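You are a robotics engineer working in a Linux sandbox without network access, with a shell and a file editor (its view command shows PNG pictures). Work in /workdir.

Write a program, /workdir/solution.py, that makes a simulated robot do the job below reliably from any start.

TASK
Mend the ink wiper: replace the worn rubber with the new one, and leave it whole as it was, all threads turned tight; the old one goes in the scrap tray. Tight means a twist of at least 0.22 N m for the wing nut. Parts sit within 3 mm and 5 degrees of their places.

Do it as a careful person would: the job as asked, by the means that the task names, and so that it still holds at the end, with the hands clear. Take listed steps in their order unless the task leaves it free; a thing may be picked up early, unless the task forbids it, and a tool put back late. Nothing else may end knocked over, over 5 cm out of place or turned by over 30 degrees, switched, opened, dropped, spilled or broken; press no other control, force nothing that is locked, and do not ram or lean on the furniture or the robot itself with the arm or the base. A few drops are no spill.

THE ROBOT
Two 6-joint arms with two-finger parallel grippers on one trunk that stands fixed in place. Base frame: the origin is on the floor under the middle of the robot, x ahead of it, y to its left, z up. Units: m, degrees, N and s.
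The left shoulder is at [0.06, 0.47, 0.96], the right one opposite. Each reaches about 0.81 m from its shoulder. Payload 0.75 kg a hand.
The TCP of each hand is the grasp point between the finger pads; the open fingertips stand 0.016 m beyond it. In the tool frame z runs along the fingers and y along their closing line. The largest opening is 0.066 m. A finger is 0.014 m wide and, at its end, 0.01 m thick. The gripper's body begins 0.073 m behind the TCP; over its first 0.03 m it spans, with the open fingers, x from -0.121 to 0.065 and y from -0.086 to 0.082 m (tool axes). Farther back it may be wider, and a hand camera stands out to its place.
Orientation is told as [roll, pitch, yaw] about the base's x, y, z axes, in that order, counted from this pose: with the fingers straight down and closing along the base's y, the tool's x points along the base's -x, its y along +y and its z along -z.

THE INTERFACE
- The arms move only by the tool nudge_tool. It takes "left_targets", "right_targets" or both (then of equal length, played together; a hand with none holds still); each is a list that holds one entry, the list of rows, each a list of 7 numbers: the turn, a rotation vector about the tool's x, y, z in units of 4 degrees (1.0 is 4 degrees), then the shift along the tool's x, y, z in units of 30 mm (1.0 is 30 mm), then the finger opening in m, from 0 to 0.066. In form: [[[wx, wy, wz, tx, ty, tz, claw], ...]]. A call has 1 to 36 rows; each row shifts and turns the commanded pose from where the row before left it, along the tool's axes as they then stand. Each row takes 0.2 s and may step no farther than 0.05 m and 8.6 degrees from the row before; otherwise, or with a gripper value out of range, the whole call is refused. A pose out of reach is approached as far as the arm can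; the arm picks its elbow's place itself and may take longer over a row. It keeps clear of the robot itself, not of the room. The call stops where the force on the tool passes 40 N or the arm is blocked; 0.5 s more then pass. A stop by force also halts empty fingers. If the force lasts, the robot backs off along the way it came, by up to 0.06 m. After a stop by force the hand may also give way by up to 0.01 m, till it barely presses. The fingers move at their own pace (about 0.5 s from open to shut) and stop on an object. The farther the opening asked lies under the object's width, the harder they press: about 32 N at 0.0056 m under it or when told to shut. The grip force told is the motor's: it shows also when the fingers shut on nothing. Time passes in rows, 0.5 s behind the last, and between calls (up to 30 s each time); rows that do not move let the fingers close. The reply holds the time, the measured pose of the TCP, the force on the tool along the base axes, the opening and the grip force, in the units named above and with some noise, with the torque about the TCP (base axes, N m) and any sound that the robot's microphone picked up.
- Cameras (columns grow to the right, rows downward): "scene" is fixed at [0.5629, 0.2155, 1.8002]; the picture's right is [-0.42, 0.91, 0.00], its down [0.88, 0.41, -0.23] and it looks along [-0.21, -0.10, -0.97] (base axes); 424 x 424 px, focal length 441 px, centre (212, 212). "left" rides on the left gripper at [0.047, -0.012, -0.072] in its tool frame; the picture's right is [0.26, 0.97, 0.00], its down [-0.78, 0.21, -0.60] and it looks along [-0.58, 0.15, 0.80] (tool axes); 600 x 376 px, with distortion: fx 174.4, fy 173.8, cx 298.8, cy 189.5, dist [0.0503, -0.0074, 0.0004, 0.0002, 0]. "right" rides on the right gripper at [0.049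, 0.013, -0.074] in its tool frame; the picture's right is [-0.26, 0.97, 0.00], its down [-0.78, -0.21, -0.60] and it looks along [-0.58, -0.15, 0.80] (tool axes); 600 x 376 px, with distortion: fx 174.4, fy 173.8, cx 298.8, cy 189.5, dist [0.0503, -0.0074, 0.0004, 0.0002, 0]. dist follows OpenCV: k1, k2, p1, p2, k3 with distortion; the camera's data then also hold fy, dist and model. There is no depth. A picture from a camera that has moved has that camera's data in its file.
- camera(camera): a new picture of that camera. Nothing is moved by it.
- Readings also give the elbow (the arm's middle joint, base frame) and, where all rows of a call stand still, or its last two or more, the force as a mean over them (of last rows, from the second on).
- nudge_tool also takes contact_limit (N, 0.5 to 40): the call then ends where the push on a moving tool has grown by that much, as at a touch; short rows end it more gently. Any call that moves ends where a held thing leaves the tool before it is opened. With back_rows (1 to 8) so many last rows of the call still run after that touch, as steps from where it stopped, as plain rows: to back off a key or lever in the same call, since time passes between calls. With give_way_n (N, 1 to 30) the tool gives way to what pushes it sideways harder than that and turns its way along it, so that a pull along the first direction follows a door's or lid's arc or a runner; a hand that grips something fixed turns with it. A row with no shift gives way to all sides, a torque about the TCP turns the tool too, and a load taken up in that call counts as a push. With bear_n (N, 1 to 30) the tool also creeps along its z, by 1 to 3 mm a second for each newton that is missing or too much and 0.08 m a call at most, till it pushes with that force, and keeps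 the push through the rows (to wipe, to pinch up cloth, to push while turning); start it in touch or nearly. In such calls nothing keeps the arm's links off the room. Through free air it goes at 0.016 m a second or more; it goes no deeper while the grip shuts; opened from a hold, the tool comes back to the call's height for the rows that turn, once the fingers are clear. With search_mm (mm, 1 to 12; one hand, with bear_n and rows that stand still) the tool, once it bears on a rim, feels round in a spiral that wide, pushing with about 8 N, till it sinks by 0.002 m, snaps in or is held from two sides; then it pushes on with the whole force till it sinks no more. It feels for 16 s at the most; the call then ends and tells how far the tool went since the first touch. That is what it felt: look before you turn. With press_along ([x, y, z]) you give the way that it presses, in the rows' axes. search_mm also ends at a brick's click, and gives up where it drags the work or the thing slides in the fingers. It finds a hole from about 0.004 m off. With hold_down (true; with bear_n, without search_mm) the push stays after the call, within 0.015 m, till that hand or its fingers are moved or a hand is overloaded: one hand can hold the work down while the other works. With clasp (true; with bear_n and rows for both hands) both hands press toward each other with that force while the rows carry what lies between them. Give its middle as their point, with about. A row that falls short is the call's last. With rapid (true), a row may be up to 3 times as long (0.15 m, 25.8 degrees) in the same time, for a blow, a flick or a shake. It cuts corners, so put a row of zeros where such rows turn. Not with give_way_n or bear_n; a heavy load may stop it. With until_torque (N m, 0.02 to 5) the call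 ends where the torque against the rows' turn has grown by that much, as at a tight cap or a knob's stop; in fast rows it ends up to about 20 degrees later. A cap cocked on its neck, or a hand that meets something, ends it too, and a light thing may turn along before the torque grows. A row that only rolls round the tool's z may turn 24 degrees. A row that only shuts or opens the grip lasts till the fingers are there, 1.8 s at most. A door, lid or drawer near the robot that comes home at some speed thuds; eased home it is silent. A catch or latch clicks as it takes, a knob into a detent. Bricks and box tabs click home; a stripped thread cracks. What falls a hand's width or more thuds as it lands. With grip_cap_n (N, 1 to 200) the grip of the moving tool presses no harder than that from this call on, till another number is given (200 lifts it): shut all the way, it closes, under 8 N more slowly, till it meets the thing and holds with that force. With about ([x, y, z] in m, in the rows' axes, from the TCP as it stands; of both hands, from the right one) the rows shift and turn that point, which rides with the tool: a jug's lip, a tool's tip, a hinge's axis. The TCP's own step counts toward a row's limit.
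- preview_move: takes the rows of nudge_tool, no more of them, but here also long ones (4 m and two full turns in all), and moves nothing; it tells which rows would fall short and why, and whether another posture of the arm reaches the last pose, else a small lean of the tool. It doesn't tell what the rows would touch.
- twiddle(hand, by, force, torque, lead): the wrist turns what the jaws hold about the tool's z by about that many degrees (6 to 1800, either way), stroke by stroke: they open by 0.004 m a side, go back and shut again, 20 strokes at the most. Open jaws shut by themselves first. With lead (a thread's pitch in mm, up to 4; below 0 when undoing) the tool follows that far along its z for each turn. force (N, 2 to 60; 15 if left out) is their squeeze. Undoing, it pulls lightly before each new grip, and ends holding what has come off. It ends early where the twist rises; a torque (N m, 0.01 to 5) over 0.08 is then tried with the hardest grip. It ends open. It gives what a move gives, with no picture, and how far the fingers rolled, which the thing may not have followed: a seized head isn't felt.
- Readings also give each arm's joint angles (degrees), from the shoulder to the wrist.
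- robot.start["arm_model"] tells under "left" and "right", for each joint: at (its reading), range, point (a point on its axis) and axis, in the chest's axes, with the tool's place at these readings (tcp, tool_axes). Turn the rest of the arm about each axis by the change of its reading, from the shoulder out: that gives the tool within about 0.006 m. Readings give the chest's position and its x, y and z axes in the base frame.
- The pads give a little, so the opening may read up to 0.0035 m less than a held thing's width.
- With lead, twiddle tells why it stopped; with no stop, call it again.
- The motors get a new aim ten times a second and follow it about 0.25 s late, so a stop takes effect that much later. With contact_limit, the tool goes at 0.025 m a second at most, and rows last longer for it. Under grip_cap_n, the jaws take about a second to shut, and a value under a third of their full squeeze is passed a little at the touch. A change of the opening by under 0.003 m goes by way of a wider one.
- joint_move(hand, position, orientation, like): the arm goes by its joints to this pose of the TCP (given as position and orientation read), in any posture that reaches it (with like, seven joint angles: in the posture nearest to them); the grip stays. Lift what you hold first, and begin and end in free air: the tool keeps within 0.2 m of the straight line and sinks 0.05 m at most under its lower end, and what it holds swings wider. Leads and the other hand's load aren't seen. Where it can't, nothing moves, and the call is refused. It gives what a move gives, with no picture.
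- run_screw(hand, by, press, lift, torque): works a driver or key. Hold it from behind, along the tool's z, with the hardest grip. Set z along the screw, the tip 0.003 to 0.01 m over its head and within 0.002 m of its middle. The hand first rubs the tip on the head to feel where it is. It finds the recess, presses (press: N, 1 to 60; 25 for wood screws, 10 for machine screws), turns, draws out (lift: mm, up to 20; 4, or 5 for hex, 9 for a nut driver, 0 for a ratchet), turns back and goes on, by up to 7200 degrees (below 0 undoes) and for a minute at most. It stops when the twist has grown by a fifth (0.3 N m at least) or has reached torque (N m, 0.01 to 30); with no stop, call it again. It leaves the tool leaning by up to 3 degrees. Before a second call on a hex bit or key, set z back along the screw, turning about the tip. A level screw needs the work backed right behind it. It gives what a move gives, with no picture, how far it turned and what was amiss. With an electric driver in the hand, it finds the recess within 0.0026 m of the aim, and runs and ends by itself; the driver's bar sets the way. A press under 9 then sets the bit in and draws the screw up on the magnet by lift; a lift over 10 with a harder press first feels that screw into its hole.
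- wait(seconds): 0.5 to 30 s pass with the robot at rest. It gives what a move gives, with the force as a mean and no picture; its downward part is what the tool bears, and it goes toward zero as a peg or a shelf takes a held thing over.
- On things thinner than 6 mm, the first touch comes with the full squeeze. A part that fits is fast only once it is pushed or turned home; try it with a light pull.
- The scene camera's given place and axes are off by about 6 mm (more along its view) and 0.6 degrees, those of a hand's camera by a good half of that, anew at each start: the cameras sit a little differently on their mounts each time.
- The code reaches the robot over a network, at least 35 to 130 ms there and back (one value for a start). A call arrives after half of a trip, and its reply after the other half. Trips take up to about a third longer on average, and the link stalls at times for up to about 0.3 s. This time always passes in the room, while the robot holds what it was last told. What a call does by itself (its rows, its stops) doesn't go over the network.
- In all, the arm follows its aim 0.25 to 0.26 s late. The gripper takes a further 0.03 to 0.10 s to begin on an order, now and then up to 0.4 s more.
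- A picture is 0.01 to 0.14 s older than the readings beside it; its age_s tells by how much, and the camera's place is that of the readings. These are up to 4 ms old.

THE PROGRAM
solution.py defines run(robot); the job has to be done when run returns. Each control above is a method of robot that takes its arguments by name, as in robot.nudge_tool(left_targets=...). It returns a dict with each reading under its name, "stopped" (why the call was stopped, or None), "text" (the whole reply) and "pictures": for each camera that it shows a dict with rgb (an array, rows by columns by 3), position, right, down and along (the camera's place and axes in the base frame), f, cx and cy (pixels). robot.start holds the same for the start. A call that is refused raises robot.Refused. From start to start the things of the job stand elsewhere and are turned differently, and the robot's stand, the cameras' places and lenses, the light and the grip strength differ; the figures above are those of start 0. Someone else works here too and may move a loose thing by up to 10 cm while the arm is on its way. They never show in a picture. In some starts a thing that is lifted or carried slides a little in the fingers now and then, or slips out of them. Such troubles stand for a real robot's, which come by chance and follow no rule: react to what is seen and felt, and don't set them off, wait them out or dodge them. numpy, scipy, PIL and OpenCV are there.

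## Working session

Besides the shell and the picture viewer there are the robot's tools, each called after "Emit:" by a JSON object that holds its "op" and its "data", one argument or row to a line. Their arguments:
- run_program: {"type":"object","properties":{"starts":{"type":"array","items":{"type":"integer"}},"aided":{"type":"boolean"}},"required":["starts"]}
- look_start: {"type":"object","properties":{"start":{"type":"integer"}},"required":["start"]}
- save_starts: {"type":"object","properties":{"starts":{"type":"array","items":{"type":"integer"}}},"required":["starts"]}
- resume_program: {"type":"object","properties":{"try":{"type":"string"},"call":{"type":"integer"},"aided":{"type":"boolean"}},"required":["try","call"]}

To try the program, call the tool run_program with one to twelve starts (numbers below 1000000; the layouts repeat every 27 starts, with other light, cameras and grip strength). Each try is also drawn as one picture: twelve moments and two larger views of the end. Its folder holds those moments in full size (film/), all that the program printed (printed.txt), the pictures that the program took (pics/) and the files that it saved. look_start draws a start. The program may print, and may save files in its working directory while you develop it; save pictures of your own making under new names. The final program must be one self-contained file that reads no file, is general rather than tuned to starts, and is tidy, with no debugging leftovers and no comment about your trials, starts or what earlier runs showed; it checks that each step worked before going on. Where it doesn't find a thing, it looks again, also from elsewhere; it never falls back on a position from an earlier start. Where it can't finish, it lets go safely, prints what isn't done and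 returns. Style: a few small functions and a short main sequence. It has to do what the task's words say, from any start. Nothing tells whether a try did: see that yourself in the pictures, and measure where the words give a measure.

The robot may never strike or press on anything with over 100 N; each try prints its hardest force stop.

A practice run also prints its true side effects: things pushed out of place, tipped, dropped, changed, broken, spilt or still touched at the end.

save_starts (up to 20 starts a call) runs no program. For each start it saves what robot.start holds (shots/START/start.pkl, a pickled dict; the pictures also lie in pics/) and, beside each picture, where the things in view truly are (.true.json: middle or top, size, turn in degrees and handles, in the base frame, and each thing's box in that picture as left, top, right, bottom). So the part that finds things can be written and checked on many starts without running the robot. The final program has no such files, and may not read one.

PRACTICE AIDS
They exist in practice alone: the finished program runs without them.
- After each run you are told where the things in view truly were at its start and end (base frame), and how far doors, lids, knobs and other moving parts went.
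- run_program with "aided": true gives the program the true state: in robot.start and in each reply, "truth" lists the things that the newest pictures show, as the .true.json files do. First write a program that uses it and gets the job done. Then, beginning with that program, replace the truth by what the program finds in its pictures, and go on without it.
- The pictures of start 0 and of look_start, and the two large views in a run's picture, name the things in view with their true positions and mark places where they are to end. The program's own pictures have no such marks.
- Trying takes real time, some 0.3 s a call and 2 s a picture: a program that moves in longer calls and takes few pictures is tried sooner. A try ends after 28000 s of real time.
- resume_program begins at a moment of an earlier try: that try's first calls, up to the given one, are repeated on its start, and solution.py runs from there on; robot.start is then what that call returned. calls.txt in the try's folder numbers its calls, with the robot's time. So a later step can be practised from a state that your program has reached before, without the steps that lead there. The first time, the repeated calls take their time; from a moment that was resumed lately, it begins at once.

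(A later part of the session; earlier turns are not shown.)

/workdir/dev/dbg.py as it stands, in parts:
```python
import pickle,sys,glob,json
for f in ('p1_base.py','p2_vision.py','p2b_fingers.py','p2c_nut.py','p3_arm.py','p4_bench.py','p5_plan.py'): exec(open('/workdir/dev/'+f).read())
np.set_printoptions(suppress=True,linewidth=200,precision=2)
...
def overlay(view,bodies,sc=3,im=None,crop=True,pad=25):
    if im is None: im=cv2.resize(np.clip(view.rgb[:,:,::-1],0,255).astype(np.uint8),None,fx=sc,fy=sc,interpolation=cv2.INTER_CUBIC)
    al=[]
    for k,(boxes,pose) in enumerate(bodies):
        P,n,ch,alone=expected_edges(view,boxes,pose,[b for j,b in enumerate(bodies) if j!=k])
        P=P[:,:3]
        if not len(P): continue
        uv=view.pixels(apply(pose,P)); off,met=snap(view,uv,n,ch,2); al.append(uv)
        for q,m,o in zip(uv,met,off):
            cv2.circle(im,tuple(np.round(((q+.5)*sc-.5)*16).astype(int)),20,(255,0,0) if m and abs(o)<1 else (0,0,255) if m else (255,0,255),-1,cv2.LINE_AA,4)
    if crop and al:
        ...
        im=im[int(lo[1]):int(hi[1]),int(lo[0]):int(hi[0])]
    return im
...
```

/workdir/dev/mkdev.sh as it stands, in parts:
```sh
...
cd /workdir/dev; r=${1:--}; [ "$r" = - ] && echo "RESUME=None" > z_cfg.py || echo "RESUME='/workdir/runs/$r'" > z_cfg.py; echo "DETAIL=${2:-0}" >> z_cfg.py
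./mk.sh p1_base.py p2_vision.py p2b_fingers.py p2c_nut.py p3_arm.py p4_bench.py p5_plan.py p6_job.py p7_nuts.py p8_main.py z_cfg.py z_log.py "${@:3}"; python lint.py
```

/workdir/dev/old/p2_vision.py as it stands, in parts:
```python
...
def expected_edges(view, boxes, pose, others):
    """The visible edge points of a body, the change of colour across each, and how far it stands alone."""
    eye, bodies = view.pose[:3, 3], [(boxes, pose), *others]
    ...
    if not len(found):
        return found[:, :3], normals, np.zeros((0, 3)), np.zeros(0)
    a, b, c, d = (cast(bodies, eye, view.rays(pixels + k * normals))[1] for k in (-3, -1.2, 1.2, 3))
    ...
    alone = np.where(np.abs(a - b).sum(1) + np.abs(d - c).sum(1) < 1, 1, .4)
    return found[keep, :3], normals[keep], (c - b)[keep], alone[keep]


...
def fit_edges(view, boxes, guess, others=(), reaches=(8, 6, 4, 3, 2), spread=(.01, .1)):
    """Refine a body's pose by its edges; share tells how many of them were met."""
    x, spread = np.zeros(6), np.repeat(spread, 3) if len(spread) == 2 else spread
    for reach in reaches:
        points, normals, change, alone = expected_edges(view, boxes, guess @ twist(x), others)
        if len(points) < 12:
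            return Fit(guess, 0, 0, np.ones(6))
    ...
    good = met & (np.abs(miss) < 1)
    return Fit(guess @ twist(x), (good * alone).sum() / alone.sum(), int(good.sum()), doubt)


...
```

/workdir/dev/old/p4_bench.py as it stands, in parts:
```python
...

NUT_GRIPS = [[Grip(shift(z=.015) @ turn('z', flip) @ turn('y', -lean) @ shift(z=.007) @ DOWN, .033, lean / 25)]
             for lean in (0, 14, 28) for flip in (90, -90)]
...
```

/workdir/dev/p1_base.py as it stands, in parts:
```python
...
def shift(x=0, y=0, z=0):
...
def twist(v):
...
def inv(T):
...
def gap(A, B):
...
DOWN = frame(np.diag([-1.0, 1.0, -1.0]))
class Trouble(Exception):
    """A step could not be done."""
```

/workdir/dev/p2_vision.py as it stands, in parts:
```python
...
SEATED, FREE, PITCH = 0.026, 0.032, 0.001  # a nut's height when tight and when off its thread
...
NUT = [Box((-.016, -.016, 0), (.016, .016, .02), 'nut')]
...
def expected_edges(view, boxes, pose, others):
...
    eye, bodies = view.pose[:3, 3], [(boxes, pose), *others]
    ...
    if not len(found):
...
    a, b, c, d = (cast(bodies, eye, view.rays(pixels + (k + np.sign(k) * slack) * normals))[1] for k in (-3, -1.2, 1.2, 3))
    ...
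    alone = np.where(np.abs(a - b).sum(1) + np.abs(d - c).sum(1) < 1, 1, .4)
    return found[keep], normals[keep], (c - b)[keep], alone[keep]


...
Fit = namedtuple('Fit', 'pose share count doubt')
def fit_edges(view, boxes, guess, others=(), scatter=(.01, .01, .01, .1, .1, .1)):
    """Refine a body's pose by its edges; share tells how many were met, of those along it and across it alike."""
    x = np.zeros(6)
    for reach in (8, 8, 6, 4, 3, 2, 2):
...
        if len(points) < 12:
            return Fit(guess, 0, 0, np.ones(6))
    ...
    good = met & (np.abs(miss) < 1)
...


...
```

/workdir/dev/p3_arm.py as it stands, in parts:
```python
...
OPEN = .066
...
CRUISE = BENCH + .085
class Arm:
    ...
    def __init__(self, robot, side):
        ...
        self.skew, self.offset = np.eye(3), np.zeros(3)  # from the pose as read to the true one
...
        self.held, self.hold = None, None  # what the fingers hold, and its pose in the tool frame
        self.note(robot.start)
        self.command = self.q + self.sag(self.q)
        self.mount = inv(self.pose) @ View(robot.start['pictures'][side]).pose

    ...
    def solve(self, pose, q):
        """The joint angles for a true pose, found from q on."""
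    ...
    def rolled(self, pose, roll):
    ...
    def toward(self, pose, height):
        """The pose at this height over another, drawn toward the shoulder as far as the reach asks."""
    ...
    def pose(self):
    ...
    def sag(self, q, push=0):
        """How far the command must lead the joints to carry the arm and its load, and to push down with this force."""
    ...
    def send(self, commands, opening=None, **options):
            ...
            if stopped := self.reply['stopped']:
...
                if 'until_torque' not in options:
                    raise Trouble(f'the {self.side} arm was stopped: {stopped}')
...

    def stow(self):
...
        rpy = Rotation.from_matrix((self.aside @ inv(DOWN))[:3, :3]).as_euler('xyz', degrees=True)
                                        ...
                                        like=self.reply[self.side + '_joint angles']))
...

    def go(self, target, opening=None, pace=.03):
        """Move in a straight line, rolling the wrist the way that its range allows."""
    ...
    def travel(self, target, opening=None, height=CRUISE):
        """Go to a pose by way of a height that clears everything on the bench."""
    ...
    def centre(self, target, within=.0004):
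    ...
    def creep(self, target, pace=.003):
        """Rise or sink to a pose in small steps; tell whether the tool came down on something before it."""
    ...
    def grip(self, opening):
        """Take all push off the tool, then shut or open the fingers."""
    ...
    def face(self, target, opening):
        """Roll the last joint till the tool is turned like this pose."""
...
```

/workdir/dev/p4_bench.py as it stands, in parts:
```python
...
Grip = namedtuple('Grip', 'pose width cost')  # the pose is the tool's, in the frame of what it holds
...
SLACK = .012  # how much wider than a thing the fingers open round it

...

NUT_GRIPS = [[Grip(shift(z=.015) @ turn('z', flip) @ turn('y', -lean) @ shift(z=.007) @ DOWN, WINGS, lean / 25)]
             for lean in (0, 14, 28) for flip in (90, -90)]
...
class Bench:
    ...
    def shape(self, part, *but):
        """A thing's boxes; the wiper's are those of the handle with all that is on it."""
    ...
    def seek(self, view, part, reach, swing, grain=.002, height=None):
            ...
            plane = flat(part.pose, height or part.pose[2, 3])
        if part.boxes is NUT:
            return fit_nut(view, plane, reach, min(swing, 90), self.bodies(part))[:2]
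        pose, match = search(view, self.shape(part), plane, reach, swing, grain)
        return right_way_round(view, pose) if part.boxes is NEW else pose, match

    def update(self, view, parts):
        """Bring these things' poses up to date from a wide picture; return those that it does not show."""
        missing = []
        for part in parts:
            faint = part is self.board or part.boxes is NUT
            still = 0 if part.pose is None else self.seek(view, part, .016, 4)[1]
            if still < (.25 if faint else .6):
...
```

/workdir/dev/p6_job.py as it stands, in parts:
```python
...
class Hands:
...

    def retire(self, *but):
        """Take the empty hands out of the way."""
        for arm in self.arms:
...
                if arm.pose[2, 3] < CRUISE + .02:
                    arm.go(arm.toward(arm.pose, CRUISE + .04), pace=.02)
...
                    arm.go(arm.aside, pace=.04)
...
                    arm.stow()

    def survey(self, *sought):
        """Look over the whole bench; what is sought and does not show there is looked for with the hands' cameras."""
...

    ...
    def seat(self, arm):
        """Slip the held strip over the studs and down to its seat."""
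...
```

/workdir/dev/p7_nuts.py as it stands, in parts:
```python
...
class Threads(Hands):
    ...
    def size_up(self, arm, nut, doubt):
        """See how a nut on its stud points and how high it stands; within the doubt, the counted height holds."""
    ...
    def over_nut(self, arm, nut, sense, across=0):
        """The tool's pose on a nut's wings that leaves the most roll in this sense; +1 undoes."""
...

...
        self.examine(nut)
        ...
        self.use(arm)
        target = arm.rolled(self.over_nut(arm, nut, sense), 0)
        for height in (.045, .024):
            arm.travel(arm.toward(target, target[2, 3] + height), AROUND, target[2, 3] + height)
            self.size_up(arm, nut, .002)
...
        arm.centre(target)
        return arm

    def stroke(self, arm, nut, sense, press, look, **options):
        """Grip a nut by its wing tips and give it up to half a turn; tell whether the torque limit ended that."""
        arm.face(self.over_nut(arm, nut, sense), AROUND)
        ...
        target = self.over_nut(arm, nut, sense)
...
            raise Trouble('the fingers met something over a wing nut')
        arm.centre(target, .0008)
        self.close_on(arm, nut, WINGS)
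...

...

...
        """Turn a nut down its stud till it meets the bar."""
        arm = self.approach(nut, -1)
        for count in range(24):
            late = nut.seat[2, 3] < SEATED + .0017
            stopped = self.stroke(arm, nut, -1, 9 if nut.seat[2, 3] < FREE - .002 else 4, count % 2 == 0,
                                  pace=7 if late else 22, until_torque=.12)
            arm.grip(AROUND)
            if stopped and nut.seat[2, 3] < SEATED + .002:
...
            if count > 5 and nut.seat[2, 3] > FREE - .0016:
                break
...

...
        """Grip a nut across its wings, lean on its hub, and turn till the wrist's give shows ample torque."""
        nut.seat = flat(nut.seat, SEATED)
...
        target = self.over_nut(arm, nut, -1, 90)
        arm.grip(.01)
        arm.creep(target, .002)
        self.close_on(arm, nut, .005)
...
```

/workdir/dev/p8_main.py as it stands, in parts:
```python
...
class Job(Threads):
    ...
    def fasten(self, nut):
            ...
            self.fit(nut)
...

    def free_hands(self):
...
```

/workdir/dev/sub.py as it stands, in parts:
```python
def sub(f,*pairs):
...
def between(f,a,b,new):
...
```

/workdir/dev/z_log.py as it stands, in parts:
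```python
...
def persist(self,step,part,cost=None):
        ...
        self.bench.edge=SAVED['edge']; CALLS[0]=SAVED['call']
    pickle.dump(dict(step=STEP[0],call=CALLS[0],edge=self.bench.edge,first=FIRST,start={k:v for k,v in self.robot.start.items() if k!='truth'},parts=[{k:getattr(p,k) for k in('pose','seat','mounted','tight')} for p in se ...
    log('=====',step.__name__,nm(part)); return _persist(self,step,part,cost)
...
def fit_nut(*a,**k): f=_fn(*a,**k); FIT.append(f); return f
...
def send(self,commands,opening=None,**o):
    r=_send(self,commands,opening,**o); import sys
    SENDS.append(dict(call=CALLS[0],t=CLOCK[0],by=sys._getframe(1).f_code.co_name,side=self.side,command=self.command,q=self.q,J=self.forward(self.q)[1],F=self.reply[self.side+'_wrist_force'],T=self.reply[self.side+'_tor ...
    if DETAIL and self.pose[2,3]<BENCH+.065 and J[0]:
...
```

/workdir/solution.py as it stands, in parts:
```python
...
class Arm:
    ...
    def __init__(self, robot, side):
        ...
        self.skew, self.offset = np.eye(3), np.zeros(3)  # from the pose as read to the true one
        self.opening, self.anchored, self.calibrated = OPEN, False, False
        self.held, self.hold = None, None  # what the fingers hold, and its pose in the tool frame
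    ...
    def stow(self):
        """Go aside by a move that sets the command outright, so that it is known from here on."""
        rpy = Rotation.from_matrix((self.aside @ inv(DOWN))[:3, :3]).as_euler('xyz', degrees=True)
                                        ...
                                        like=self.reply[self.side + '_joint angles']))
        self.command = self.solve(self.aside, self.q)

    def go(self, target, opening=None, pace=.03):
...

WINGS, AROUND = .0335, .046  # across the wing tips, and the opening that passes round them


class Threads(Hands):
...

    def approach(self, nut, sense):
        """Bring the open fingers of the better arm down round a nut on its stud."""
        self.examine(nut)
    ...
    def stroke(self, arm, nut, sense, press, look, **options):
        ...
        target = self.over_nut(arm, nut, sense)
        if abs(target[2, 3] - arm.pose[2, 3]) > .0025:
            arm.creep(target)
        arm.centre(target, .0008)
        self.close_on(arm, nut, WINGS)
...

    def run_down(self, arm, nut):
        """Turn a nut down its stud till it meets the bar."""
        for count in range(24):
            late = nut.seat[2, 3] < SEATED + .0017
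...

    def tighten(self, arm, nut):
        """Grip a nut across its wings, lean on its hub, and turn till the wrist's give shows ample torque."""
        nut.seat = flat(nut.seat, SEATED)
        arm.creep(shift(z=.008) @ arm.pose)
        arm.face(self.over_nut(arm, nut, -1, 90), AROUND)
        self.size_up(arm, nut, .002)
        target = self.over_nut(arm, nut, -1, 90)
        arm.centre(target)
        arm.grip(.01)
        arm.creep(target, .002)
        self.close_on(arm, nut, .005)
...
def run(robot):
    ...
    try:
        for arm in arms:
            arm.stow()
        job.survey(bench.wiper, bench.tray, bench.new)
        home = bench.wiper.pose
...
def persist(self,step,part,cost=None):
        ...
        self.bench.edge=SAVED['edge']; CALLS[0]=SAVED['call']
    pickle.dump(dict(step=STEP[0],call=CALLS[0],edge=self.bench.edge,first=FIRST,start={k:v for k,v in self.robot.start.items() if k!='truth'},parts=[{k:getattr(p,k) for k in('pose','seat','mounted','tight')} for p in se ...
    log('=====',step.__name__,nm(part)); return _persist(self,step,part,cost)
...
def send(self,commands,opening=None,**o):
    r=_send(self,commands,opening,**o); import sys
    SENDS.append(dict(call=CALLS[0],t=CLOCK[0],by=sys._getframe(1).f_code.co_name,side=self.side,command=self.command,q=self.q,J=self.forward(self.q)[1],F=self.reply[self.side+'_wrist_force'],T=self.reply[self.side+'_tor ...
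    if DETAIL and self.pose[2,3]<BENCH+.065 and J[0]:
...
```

View /workdir/dev/a.png

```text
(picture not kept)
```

```bash
cd /workdir/dev; python - <<'E'
from sub import *
sub('p2_vision.py',
('''"""The visible edge points of a body, the change of colour across each, and how far it stands alone."""''',
 '''"""A body's visible edge points with their edges' directions, the change of colour across each, and its weight."""'''),
("return found[:, :3], normals, np.zeros((0, 3)), np.zeros(0)","return found, normals, np.zeros((0, 3)), np.zeros(0)"),
("return found[keep, :3], normals[keep]","return found[keep], normals[keep]"),
("""        points, normals, change, alone = expected_edges(view, boxes, guess @ twist(x), others)
        if len(points) < 12:""","""        edges, normals, change, alone = expected_edges(view, boxes, guess @ twist(x), others)
        points, lengthwise = edges[:, :3], edges[:, 3] == 1
        if len(points) < 12:"""),
("""    return Fit(guess @ twist(x), (good * alone).sum() / alone.sum(), int(good.sum()), doubt)""",
"""    shares = [np.average(good[kind], weights=alone[kind]) for kind in (lengthwise, ~lengthwise) if kind.sum() > 5]
    return Fit(guess @ twist(x), np.mean(shares), int(good.sum()), doubt)"""),
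('''share tells how many of them were met.''','''share tells how many were met, of those along it and across it alike.'''))
for f in ('show.py','dbg.py'):
    s=open(f).read(); s=s.replace("if not len(P): continue","P=P[:,:3]\n        if not len(P): continue"); open(f,'w').write(s)

# re-sync after stops
sub('p3_arm.py',
("self.opening, self.anchored, self.calibrated = OPEN, False, False","self.opening, self.anchored, self.calibrated, self.adrift = OPEN, False, False, True"),
("""                self.command = self.q
                if 'until""","""                self.command, self.adrift = self.q + self.sag(self.q), True
                if 'until"""),
("""        self.command = self.solve(self.aside, self.q)
""","""        self.command, self.adrift = self.solve(self.aside, self.q), False
"""),
('''"""Go aside by a move that sets the command outright, so that it is known from here on."""''',
 '''"""Go aside by a move that sets the command outright: at the start and after a stop it is only roughly known."""'''))
between('p6_job.py',"    def retire(self","    def survey(",'''    def retire(self, *but):
        """Take the empty hands out of the way."""
        for arm in self.arms:
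            if not arm.held and (arm.adrift or arm not in but):
                if arm.pose[2, 3] < CRUISE + .02:
                    arm.go(arm.toward(arm.pose, CRUISE + .04), pace=.02)
                if gap(arm.pose, arm.aside) > .05:
                    arm.go(arm.aside, pace=.04)
                if arm.adrift:
                    arm.stow()

''')
sub('p8_main.py',("""        for arm in arms:
            arm.stow()
""",""),
("""        arm = self.approach(nut, -1)
        self.run_down(arm, nut)
        self.tighten(arm, nut)
""","""        self.run_down(nut)
        self.tighten(nut)
"""))
sub('p6_job.py',("""        if part.boxes is NUT:
            fit = fit_nut(view, guess, .004, 20, others)
        else:
            fits = (fit_edges(view, self.bench.shape(part), guess @ shift(x), others, (.006, .002, .003, .04, .1, .02))
                    for x in (0, .008, -.008))
            fit = max(fits, key=lambda f: f.share * f.count)
        if fit.share < (.3 if part.boxes is NUT else .45):
            raise Trouble(f'the {part.name} does not sit in the fingers as it should')
        arm.hold = inv(arm.pose) @ fit.pose
""","""        if part.boxes is NUT:
            fit = fit_nut(view, guess, .004, 20, others)
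        else:
            fits = (fit_edges(view, self.bench.shape(part), guess @ shift(x), others, (.006, .002, .003, .04, .1, .02))
                    for x in (0, .008, -.008))
            fit = max(fits, key=lambda f: f.share * f.count)
        if fit.share > .45:
            arm.hold = inv(arm.pose) @ fit.pose
        elif part.boxes is not NUT or arm.width < WINGS - .005:
            raise Trouble(f'the {part.name} does not sit in the fingers as it should')
"""))
sub('p7_nuts.py',("WINGS, AROUND = .0335, .046  # across the wing tips, and the opening that passes round them\n\n",""),
("def approach(self, nut, sense):","def approach(self, nut, sense, across=0):"),
('''"""Bring the open fingers of the better arm down round a nut on its stud."""''','''"""Bring the open fingers of the better arm to just over a nut on its stud."""'''),
("""        target = arm.rolled(self.over_nut(arm, nut, sense), 0)
        for height in (.045, .024):
            arm.travel(arm.toward(target, target[2, 3] + height), AROUND, target[2, 3] + height)
            self.size_up(arm, nut, .002)
            target = self.over_nut(arm, nut, sense)
        arm.centre(target)
        if arm.creep(target):
            raise Trouble('the fingers met something over a wing nut')
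        return arm
""","""        target = arm.rolled(self.over_nut(arm, nut, sense), 0)
        for height in (.045, .024):
            arm.travel(arm.toward(target, target[2, 3] + height), AROUND, target[2, 3] + height)
            self.size_up(arm, nut, .002)
            target = self.over_nut(arm, nut, sense, across)
        arm.centre(target)
        return arm
"""),
("""        if abs(target[2, 3] - arm.pose[2, 3]) > .0025:
            arm.creep(target)
""","""        if abs(target[2, 3] - arm.pose[2, 3]) > .002 and arm.creep(target):
            raise Trouble('the fingers met something over a wing nut')
"""),
('''    def run_down(self, arm, nut):
        """Turn a nut down its stud till it meets the bar."""
''','''    def run_down(self, nut):
        """Turn a nut down its stud till it meets the bar."""
        arm = self.approach(nut, -1)
'''),
("""            if stopped and nut.seat[2, 3] < SEATED + .002:
                return
""","""            if stopped and nut.seat[2, 3] < SEATED + .002:
                return arm.creep(shift(z=.016) @ arm.pose, .004)
"""),
("def tighten(self, arm, nut):","def tighten(self, nut):"),
("""        arm.creep(shift(z=.008) @ arm.pose)
        arm.face(self.over_nut(arm, nut, -1, 90), AROUND)
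        self.size_up(arm, nut, .002)
        target = self.over_nut(arm, nut, -1, 90)
        arm.centre(target)
        arm.grip(.01)
""","""        arm = self.approach(nut, -1, 90)
        target = self.over_nut(arm, nut, -1, 90)
        arm.grip(.01)
"""))
sub('p4_bench.py',("SLACK = .012  #","WINGS, AROUND = .0335, .046  # across a nut's wing tips, and the opening that passes round them\nSLACK = .012  #"),("@ DOWN, .033, lean / 25)]","@ DOWN, WINGS, lean / 25)]"))
sub('z_log.py',("('skew','offset','mount','anchored',","('skew','offset','mount','adrift','anchored',"),("load=self.load,z=","load=self.load,sag=self.sag(self.q),z="))
E
sed -i 's/g=dict(globals()); exec.*$/old=new/' an36.py; python an36.py; echo "STOP_AFTER=$(( 4 ))" >/dev/null; sed -i 's/^STOP_AFTER=.*/STOP_AFTER=20/' z_stop.py; ./mkdev.sh - 0
```

```text
29
mean [  0.92 306.07   0.17   0.21   0.4    0.92 306.07   0.17   0.21   0.4    0.02   0.02  -0.04   0.02  -0.05  -0.03]
std  [ 0.04 61.85  0.08  0.08  0.14  0.04 61.85  0.08  0.08  0.14  0.07  0.08  0.15  0.07  0.09  0.05]
min  [  0.83 203.     0.1    0.13   0.22   0.83 203.     0.1    0.13   0.22  -0.12  -0.05  -0.63  -0.04  -0.32  -0.17]
46
mean [  0.81 218.17   0.13   0.13   0.21   0.81 218.17   0.13   0.13   0.21   0.04   0.02  -0.05   0.02  -0.09   0.09]
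std  [ 0.08 22.44  0.08  0.04  0.03  0.08 22.44  0.08  0.04  0.03  0.05  0.24  0.14  0.41  0.16  0.1 ]
min  [  0.69 175.     0.09   0.06   0.15   0.69 175.     0.09   0.06   0.15  -0.01  -0.4   -0.55  -0.64  -0.44  -0.11]
undefined set()
unused [] []
```

Emit:
{"op": "run_program", "data": {
  "starts": [0,8,21],
  "aided": true
}}

```text
start 0: the program ran to its end; ended at 1549 s after 1175 calls; force stops 0; side effects: none; picture: runs/022_start0/film.png
truly, at the start (base frame, m): wiper handle middle [0.492, 0.048, 0.767], turned -92.0 degrees; new rubber middle [0.415, 0.43, 0.771], turned -156.0 degrees; clamp bar middle [0.469, 0.049, 0.772], turned -92.0 degrees; wing nut middle [0.471, 0.104, 0.785], turned -92.0 degrees; wing nut middle [0.467, -0.006, 0.785], turned -92.0 degrees; worn rubber middle [0.458, 0.05, 0.764], turned -92.0 degrees; tray top [0.466, -0.15, 0.754], turned -83.0 degrees; scrap tray middle [0.466, -0.15, 0.765], turned -83.0 degrees; spares board middle [0.417, 0.368, 0.759], turned -93.0 degrees
truly, at the end (base frame, m): wiper handle middle [0.382, -0.007, 0.767], turned -44.0 degrees; new rubber middle [0.358, -0.032, 0.764], turned -43.0 degrees; clamp bar middle [0.366, -0.024, 0.772], turned -44.0 degrees; wing nut middle [0.326, 0.014, 0.785], turned -5.0 degrees; wing nut middle [0.38, -0.264, 0.759], turned 33.0 degrees; worn rubber middle [0.473, -0.163, 0.758], turned -171.0 degrees; tray top [0.472, -0.16, 0.754], turned -81.0 degrees; cardboard sheet middle [0.425, -0.49, 0.752], turned -90.0 degrees; spares board middle [0.417, 0.368, 0.759], turned -93.0 degrees; masking tape wad middle [0.482, -0.465, 0.758], turned -115.0 degrees; bottle cap middle [0.604, -0.503, 0.89], turned -162.0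 degrees; rubber band middle [0.536, -0.513, 0.752], turned -90.0 degrees; cardboard disc middle [0.533, -0.46, 0.751], turned -90.0 degrees; masking tape wad middle [0.544, -0.529, 0.759], turned -138.0 degrees; ink bottle middle [0.604, -0.503, 0.822], turned -162.0 degrees; rubber band middle [0.508, -0.331, 0.751], turned -90.0 degrees
Beginning again: the fingers did not close on the wing nut
Beginning again: the fingers did not close on the wing nut
Beginning again: the fingers did not close on the wing nut
Beginning again: the fingers met something over a wing nut
Beginning again: the fingers met something over a wing nut
Beginning again: the fingers met something over a wing nut
Stopped: the work on the wing nut keeps failing. Not done: fasten wing nut, fasten wing nut

start 8: the program ran to its end; ended at 338 s after 231 calls; force stops 0; side effects: none; picture: runs/022_start8/film.png
truly, at the start (base frame, m): wiper handle middle [0.434, -0.041, 0.767], turned -48.0 degrees; new rubber middle [0.369, 0.295, 0.772], turned 89.0 degrees; clamp bar middle [0.417, -0.057, 0.772], turned -48.0 degrees; wing nut middle [0.38, -0.016, 0.785], turned -48.0 degrees; wing nut middle [0.454, -0.098, 0.785], turned -48.0 degrees; worn rubber middle [0.408, -0.065, 0.764], turned -48.0 degrees; tray top [0.338, -0.272, 0.754], turned -93.0 degrees; scrap tray middle [0.338, -0.272, 0.765], turned -93.0 degrees; spares board middle [0.342, 0.217, 0.759], turned -85.0 degrees; rubber band middle [0.409, -0.431, 0.751], turned -90.0 degrees; cord offcut middle [0.461, -0.432, 0.752]; jar lid middle [0.514, -0.476, 0.813], turned -90.0 degrees; pigment jar middle [0.514, -0.476, 0.784], turned -90.0 degrees; rubber band middle [0.439, -0.5, 0.755],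 turned -90.0 degrees; rubber band middle [0.438, -0.499, 0.751], turned -90.0 degrees; rubber band middle [0.432, -0.501, 0.752], turned -90.0 degrees
truly, at the end (base frame, m): wiper handle middle [0.442, -0.025, 0.767], turned -25.0 degrees; new rubber middle [0.369, 0.295, 0.772], turned 89.0 degrees; clamp bar middle [0.432, -0.046, 0.772], turned -25.0 degrees; wing nut middle [0.419, -0.072, 0.777], turned 73.0 degrees; wing nut middle [0.482, -0.07, 0.785], turned -25.0 degrees; worn rubber middle [0.427, -0.057, 0.764], turned -25.0 degrees; tray top [0.338, -0.272, 0.754], turned -93.0 degrees; bottle cap middle [0.504, -0.603, 0.89], turned -162.0 degrees; cardboard sheet middle [0.325, -0.59, 0.752], turned -90.0 degrees; masking tape wad middle [0.382, -0.565, 0.758], turned -115.0 degrees; rubber band middle [0.43, -0.505, 0.754], turned -90.0 degrees; rubber band middle [0.409, -0.431, 0.751], turned -90.0 degrees; rubber band middle [0.432, -0.501, 0.752], turned -90.0 degrees; rubber band middle [0.439, -0.5, 0.755], turned -90.0 degrees; rubber band middle [0.438, -0.499, 0.751], turned -90.0 degrees; cardboard disc middle [0.433, -0.56, 0.751], turned -90.0 degrees
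Beginning again: the right arm was stopped: stopped in row 12 (right hand): the held thing left the tool; the commanded pose is now the measured one
Beginning again: the wing nut is not where it was
Beginning again: the wing nut is not where it was
Beginning again: the wing nut is not where it was
Beginning again: the wing nut is not where it was
Beginning again: the wing nut is not where it was
Stopped: the work on the wing nut keeps failing. Not done: put_by wing nut, put_by wing nut, put_by clamp bar, throw_out worn rubber, fit new rubber, fit clamp bar, fasten wing nut, fasten wing nut

start 21: the program ran to its end; ended at 296 s after 234 calls; force stops 0; side effects: none; picture: runs/022_start21/film.png
truly, at the start (base frame, m): wiper handle middle [0.508, -0.063, 0.767], turned -104.0 degrees; new rubber middle [0.425, 0.225, 0.768], turned -117.0 degrees; clamp bar middle [0.485, -0.057, 0.772], turned -104.0 degrees; wing nut middle [0.498, -0.004, 0.785], turned -104.0 degrees; wing nut middle [0.472, -0.111, 0.785], turned -104.0 degrees; worn rubber middle [0.474, -0.055, 0.764], turned -104.0 degrees; tray top [0.462, -0.297, 0.754], turned -73.0 degrees; spares board middle [0.435, 0.205, 0.759], turned -83.0 degrees; scrap tray middle [0.462, -0.297, 0.765], turned -73.0 degrees; foam offcut middle [0.685, 0.194, 0.752]; rubber band middle [0.508, -0.481, 0.751], turned -90.0 degrees; cloth scrap middle [0.576, 0.358, 0.751]; flowered cloth middle [0.693, 0.261, 0.753]
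truly, at the end (base frame, m): wiper handle middle [0.505, -0.062, 0.767], turned -105.0 degrees; new rubber middle [0.425, 0.225, 0.768], turned -117.0 degrees; clamp bar middle [0.482, -0.056, 0.772], turned -105.0 degrees; wing nut middle [0.496, -0.003, 0.785], turned -105.0 degrees; wing nut middle [0.468, -0.11, 0.785], turned -105.0 degrees; worn rubber middle [0.471, -0.054, 0.764], turned -105.0 degrees; tray top [0.462, -0.297, 0.754], turned -73.0 degrees; cardboard sheet middle [0.425, -0.64, 0.752], turned -90.0 degrees; masking tape wad middle [0.482, -0.615, 0.758], turned -115.0 degrees; rubber band middle [0.508, -0.481, 0.751], turned -90.0 degrees; bottle cap middle [0.604, -0.653, 0.89], turned -162.0 degrees; cardboard disc middle [0.533, -0.61, 0.751], turned -90.0 degrees; rubber band middle [0.536, -0.663, 0.752], turned -90.0 degrees; cord offcut middle [0.561, -0.482, 0.752]; masking tape wad middle [0.544, -0.679, 0.759], turned -138.0 degrees; cardboard disc middle [0.572, -0.585, 0.751], turned -90.0 degrees
Beginning again: the fingers did not close on the wiper
Beginning again: the right arm was stopped: stopped in row 1 (right hand): the held thing left the tool; the commanded pose is now the measured one
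Beginning again: the right arm cannot reach [ 0.5 -0.   0.9]
Beginning again: the fingers met something over the wiper
Beginning again: the fingers met something over the wiper
Beginning again: the fingers met something over the wiper
Stopped: the work on the wing nut keeps failing. Not done: put_by wing nut, put_by wing nut, put_by clamp bar, throw_out worn rubber, fit new rubber, fit clamp bar, fasten wing nut, fasten wing nut
```

```bash
cd /workdir/runs; echo S8; grep -v "locate wiper" 022_start8/log.txt | cut -c1-165 | sed -n '6,75p'; echo S21; cut -c1-165 022_start21/log.txt | sed -n '6,60p'
```

```text
S8
  10 c5   ===== put_by wing nut0
  10 c5   survey wiper wing nut0
  10 c6   unscrew wing nut0
  10 c6    approach wing nut0 1
  10 c6     examine wing nut0
  20 c13     calibrate -> True
  26 c18    size_up -> [26.   0.6] fit z 25.8 s0.73 true [-54.7   0.3  35.    0. ]t0 [55.7  0.5 35.   0. ]t0
  28 c20    size_up -> [26.  -0.6] fit z 26.8 s0.74 true [-54.7   0.3  35.    0. ]t0 [55.7  0.5 35.   0. ]t0
  42 c36   creep 79.5>48.7 of 48.0  [-0.1  0.3 -0. ] tilt0.9
  47 c40   wind -> False roll 160 z 26.5 w32.5 T-0.05 F[2.0, 3.3, 13.1]
  51 c44   size_up -> [ 26.5 175.9] fit z 27.0 s0.77 true [-55.4  -0.4  36.  177. ]t0 [55.1 -0.3 35.   0. ]t0
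  54 c47   creep 52.3>46.2 of 48.5  [ 1.2  2.2 -0.1] tilt1.8
  60 c51   wind -> False roll 158 z 27.0 w32.3 T-0.01 F[-3.1, -3.8, -2.7]
  70 c58   wind -> False roll 157 z 27.5 w32.5 T-0.03 F[1.1, 3.1, -0.2]
  77 c64   creep 53.7>49.3 of 49.5  [0.4 0.8 0.1] tilt2.0
  83 c69   wind -> False roll 157 z 28.0 w32.6 T-0.01 F[-1.5, -3.0, -0.5]
  87 c73   size_up -> [ 28.  -26.4] fit z 27.6 s0.76 true [-55.7   1.   37.  -26. ]t0 [54.7  0.  35.   0. ]t0
  90 c76   creep 55.5>49.7 of 50.0  [-0.2  0.3 -0.1] tilt2.6
  95 c79   wind -> False roll 157 z 28.5 w32.7 T-0.06 F[1.9, 3.5, 0.8]
 101 c85   creep 57.5>51.0 of 50.5  [-0.5  0.3 -0.2] tilt3.1
 106 c88   wind -> False roll 156 z 29.0 w32.5 T-0.05 F[1.4, 1.1, 1.2]
 113 c94   creep 56.1>50.1 of 51.0  [0.1 0.7 0.1] tilt3.5
 117 c97   wind -> False roll 155 z 29.5 w32.7 T-0.03 F[-2.8, -3.1, -0.5]
 121 c101  size_up -> [ 29.5 150.8] fit z 29.1 s0.77 true [-55.7   1.   39.  151. ]t0 [54.7  0.  35.   0. ]t0
 123 c102  creep 54.5>51.3 of 51.5  [0.8 1.6 0.1] tilt4.3
 129 c106  wind -> False roll 154 z 30.0 w32.6 T-0.03 F[-4.5, -5.5, -0.2]
 135 c111  creep 55.2>52.7 of 52.0  [0.2 0.4 0.2] tilt4.2
 140 c114  wind -> False roll 153 z 30.5 w32.3 T-0.01 F[-2.2, -2.5, -1.9]
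 146 c120  creep 58.8>52.4 of 52.5  [ 0.6  0.6 -0.2] tilt4.7
 151 c123  wind -> False roll 153 z 31.0 w32.6 T-0.03 F[0.7, 1.1, 0.2]
 156 c127  size_up -> [ 31.  -33.8] fit z 31.2 s0.78 true [-55.3   0.1  40.  -34. ]t0 [54.7  0.  35.   0. ]t0
 160 c131  creep 57.7>51.4 of 53.0  [ 0.1  0.7 -0. ] tilt4.9
 164 c134  wind -> False roll 148 z 31.5 w32.8 T-0.05 F[-3.4, -3.5, -1.6]
 168 c138  size_up -> [ 31.5 144.1] fit z 31.0 s0.75 true [-55.2   0.1  41.  143. ]t0 [55.2 -0.5 35.   0. ]t0
 171 c140  creep 55.8>53.7 of 53.5  [ 0.1  0.3 -0.1] tilt5.6
 175 c143  wind -> False roll 148 z 32.0 w32.2 T-0.06 F[-0.7, -0.2, 1.9]
 179 c147  size_up -> [ 32. -38.] fit z 31.5 s0.75 true [-54.8   1.5  41.  -39. ]t0 [54.8  0.4 35.   0. ]t0
 183 c150  creep 59.5>54.2 of 54.0  [ 0.9  1.5 -0. ] tilt6.6
 190 c156  wind -> False roll 147 z 32.5 w31.5 T0.04 F[-0.1, -3.1, -0.5]
 190 c157  creep 64.4>72.1 of 72.4  [-0.9 -1.1  0. ] tilt0.0
 190 c158  comes_off -> True [-56.    3.2  39.8   0.4   0.6 140.7] true [-55.2   2.4  51.  140. ]t6 [55.3 -0.1 35.   0. ]t0
 193 c160  creep 71.7>79.9 of 77.7  [0.2 0.2 0.1] tilt0.5
 193 c161  regard [-0.  0.  0.  0.  0.  0.] s0.43 n365 k1 rel [-56.1   2.7  48.    0.2   1.2 140.6] true [-55.2   2.4  59.  140. ]t7 [55.3 -0.1 35.   0. ]t0
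 193 c161 leg right g0.0 [ 508.6 -225.   750.     0. ] False
 193 c161 lay right 
 196 c162  STOP stopped in row 12 (right hand): the held thing left the tool; the commanded pose is now the measured one
 196 c162  TROUBLE the right arm was stopped: stopped in row 12 (right hand): the held thing left the tool; the commanded pose is now the measured one
 196 c162 free_hands
 200 c166 survey wiper wing nut0
 207 c170  update wing nut0 [430.8  10.7 750.  -19.4] wing[419. -72. 777.]y73.0t0 wing[482. -70. 785.]y-25.0t0
 207 c170 examine wing nut0
 217 c177  calibrate -> True
 220 c180  locate failed wing nut0 s0.47 n72 k10
 220 c180  TROUBLE the wing nut is not where it was
 220 c180 free_hands
 234 c184 survey wiper wing nut0
 238 c186  update wing nut0 [486.1 -15.3 750.  -33.4] wing[419. -72. 777.]y73.0t0 wing[482. -70. 785.]y-25.0t0
 238 c186 examine wing nut0
 244 c188  locate failed wing nut0 s0.22 n99 k10
 244 c188  TROUBLE the wing nut is not where it was
 244 c188 free_hands
 256 c192 survey wiper wing nut0
 262 c195 examine wing nut0
 267 c197  locate failed wing nut0 s0.21 n96 k10
 267 c197  TROUBLE the wing nut is not where it was
 267 c197 free_hands
 279 c201 survey wiper wing nut0
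 285 c204 examine wing nut0
 290 c206  locate failed wing nut0 s0.22 n97 k10
 290 c206  TROUBLE the wing nut is not where it was
S21
  10 c5   ===== put_by wing nut0
  10 c5   survey wiper wing nut0
  10 c6   wiper_leg right g0.4 [ -12.2 -116.4    0.     0.     0.     0. ]
  10 c6   examine wiper
  25 c13   calibrate -> True
  25 c14   locate wiper [28.1  0.7  0.2 -3.8 -2.3 -1.2] s0.93 n354 k2 d[0.16, 0.15, 0.25]
  28 c16   locate wiper [-1.2 -0.8  1.5 -0.3  0.3  0.1] s0.96 n357 k2 d[0.1, 0.14, 0.29]
  28 c16  wiper_leg right g0.4 [ -14.8 -106.7    0.     0.     0.     8. ]
  28 c16  take right wiper g0.4
  34 c18   locate wiper [ 0.  -0.7 -1.1 -0.4  0.   0.1] s0.89 n200 k2 d[0.41, 0.14, 0.33]
  36 c20   locate wiper [-0.4  0.2  0.3  0.4  0.2 -0.2] s0.92 n181 k2 d[0.38, 0.12, 0.22]
  48 c34   creep 61.7>36.1 of 36.6  [1.  0.5 0. ] tilt-0.5
  54 c40   closed w0.0 [10.1  1.1 42.5]
  54 c40   TROUBLE the fingers did not close on the wiper
  54 c40  free_hands
  63 c50   creep 43.7>69.0 of 67.7  [-0.4  0.2 -0. ] tilt0.2
  64 c51  survey wiper wing nut0
  70 c54  wiper_leg right g0.4 [ -14.7 -106.7    0.     0.     0.     8. ]
  70 c54  examine wiper
  78 c56   locate wiper [ 0.9  0.1  1.   0.1 -0.3 -0. ] s0.95 n380 k2 d[0.1, 0.14, 0.28]
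  78 c56  wiper_leg right g0.4 [ -14.7 -106.7    0.     0.     0.     8. ]
  78 c56  take right wiper g0.4
  83 c58   locate wiper [-0.6 -0.7 -1.4 -0.3  0.   0.1] s0.90 n201 k2 d[0.4, 0.14, 0.32]
  85 c60   locate wiper [-0.1  0.2  0.3  0.1  0.1 -0.2] s0.94 n183 k2 d[0.37, 0.11, 0.22]
  94 c71   creep 64.6>36.2 of 36.6  [ 1.5  0.6 -0.1] tilt-0.4
 100 c77   closed w24.9 [ 9.8 -0.6 40.8]
 101 c78   STOP stopped in row 1 (right hand): the held thing left the tool; the commanded pose is now the measured one
 101 c78   TROUBLE the right arm was stopped: stopped in row 1 (right hand): the held thing left the tool; the commanded pose is now the measured one
 101 c78  free_hands
 113 c92   creep 47.8>73.9 of 71.8  [-1.5  0.1 -0.2] tilt-0.5
 114 c93  survey wiper wing nut0
 121 c97  wiper_leg right g0.4 [ -14.5 -106.7    0.     0.     0.     8. ]
 121 c97  examine wiper
 128 c99   locate wiper [ 22.  -13.9 -18.3  -1.4  -4.2  -0.4] s0.92 n378 k2 d[0.2, 0.15, 0.28]
 128 c99  wiper_leg right g0.4 [ -11.4 -116.5    0.     0.     0.     8. ]
 128 c99  take right wiper g0.4
 132 c100  TROUBLE the right arm cannot reach [ 0.5 -0.   0.9]
 132 c100 free_hands
 135 c104 survey wiper wing nut0
 139 c106 wiper_leg right g0.4 [ -11.4 -116.5    0.     0.     0.     8. ]
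 139 c106 examine wiper
 146 c108  locate wiper [-16.5   8.7  23.2   1.7   4.1   0. ] s0.95 n365 k2 d[0.1, 0.14, 0.23]
 146 c108 wiper_leg right g0.4 [ -14.  -106.8    0.     0.     0.     0. ]
 146 c108 take right wiper g0.4
 152 c110  locate wiper [-0.3 -0.8 -2.1 -0.3 -0.3 -0. ] s0.95 n228 k2 d[0.31, 0.15, 0.36]
 155 c113  locate wiper [-0.2 -0.   0.4  0.1  0.2 -0.1] s0.96 n183 k2 d[0.29, 0.11, 0.24]
 177 c137  creep 104.6>42.2 of 36.6 TOUCH [ 6.  -9.  -2.6] tilt-4.6
 177 c137  TROUBLE the fingers met something over the wiper
 177 c137 free_hands
 182 c144  creep 49.7>82.1 of 73.7  [  1.3 -13.   -2.6] tilt1.7
 184 c145 survey wiper wing nut0
 189 c148 wiper_leg right g0.4 [ -13.7 -106.8    0.     0.     0.    -8. ]
 189 c148 examine wiper
 198 c150  locate wiper [ 0.7  0.6  0.7  0.2 -0.1  0.1] s0.94 n392 k2 d[0.11, 0.15, 0.27]
 198 c150 wiper_leg right g0.4 [ -13.9 -106.8    0.     0.     0.     0. ]
```

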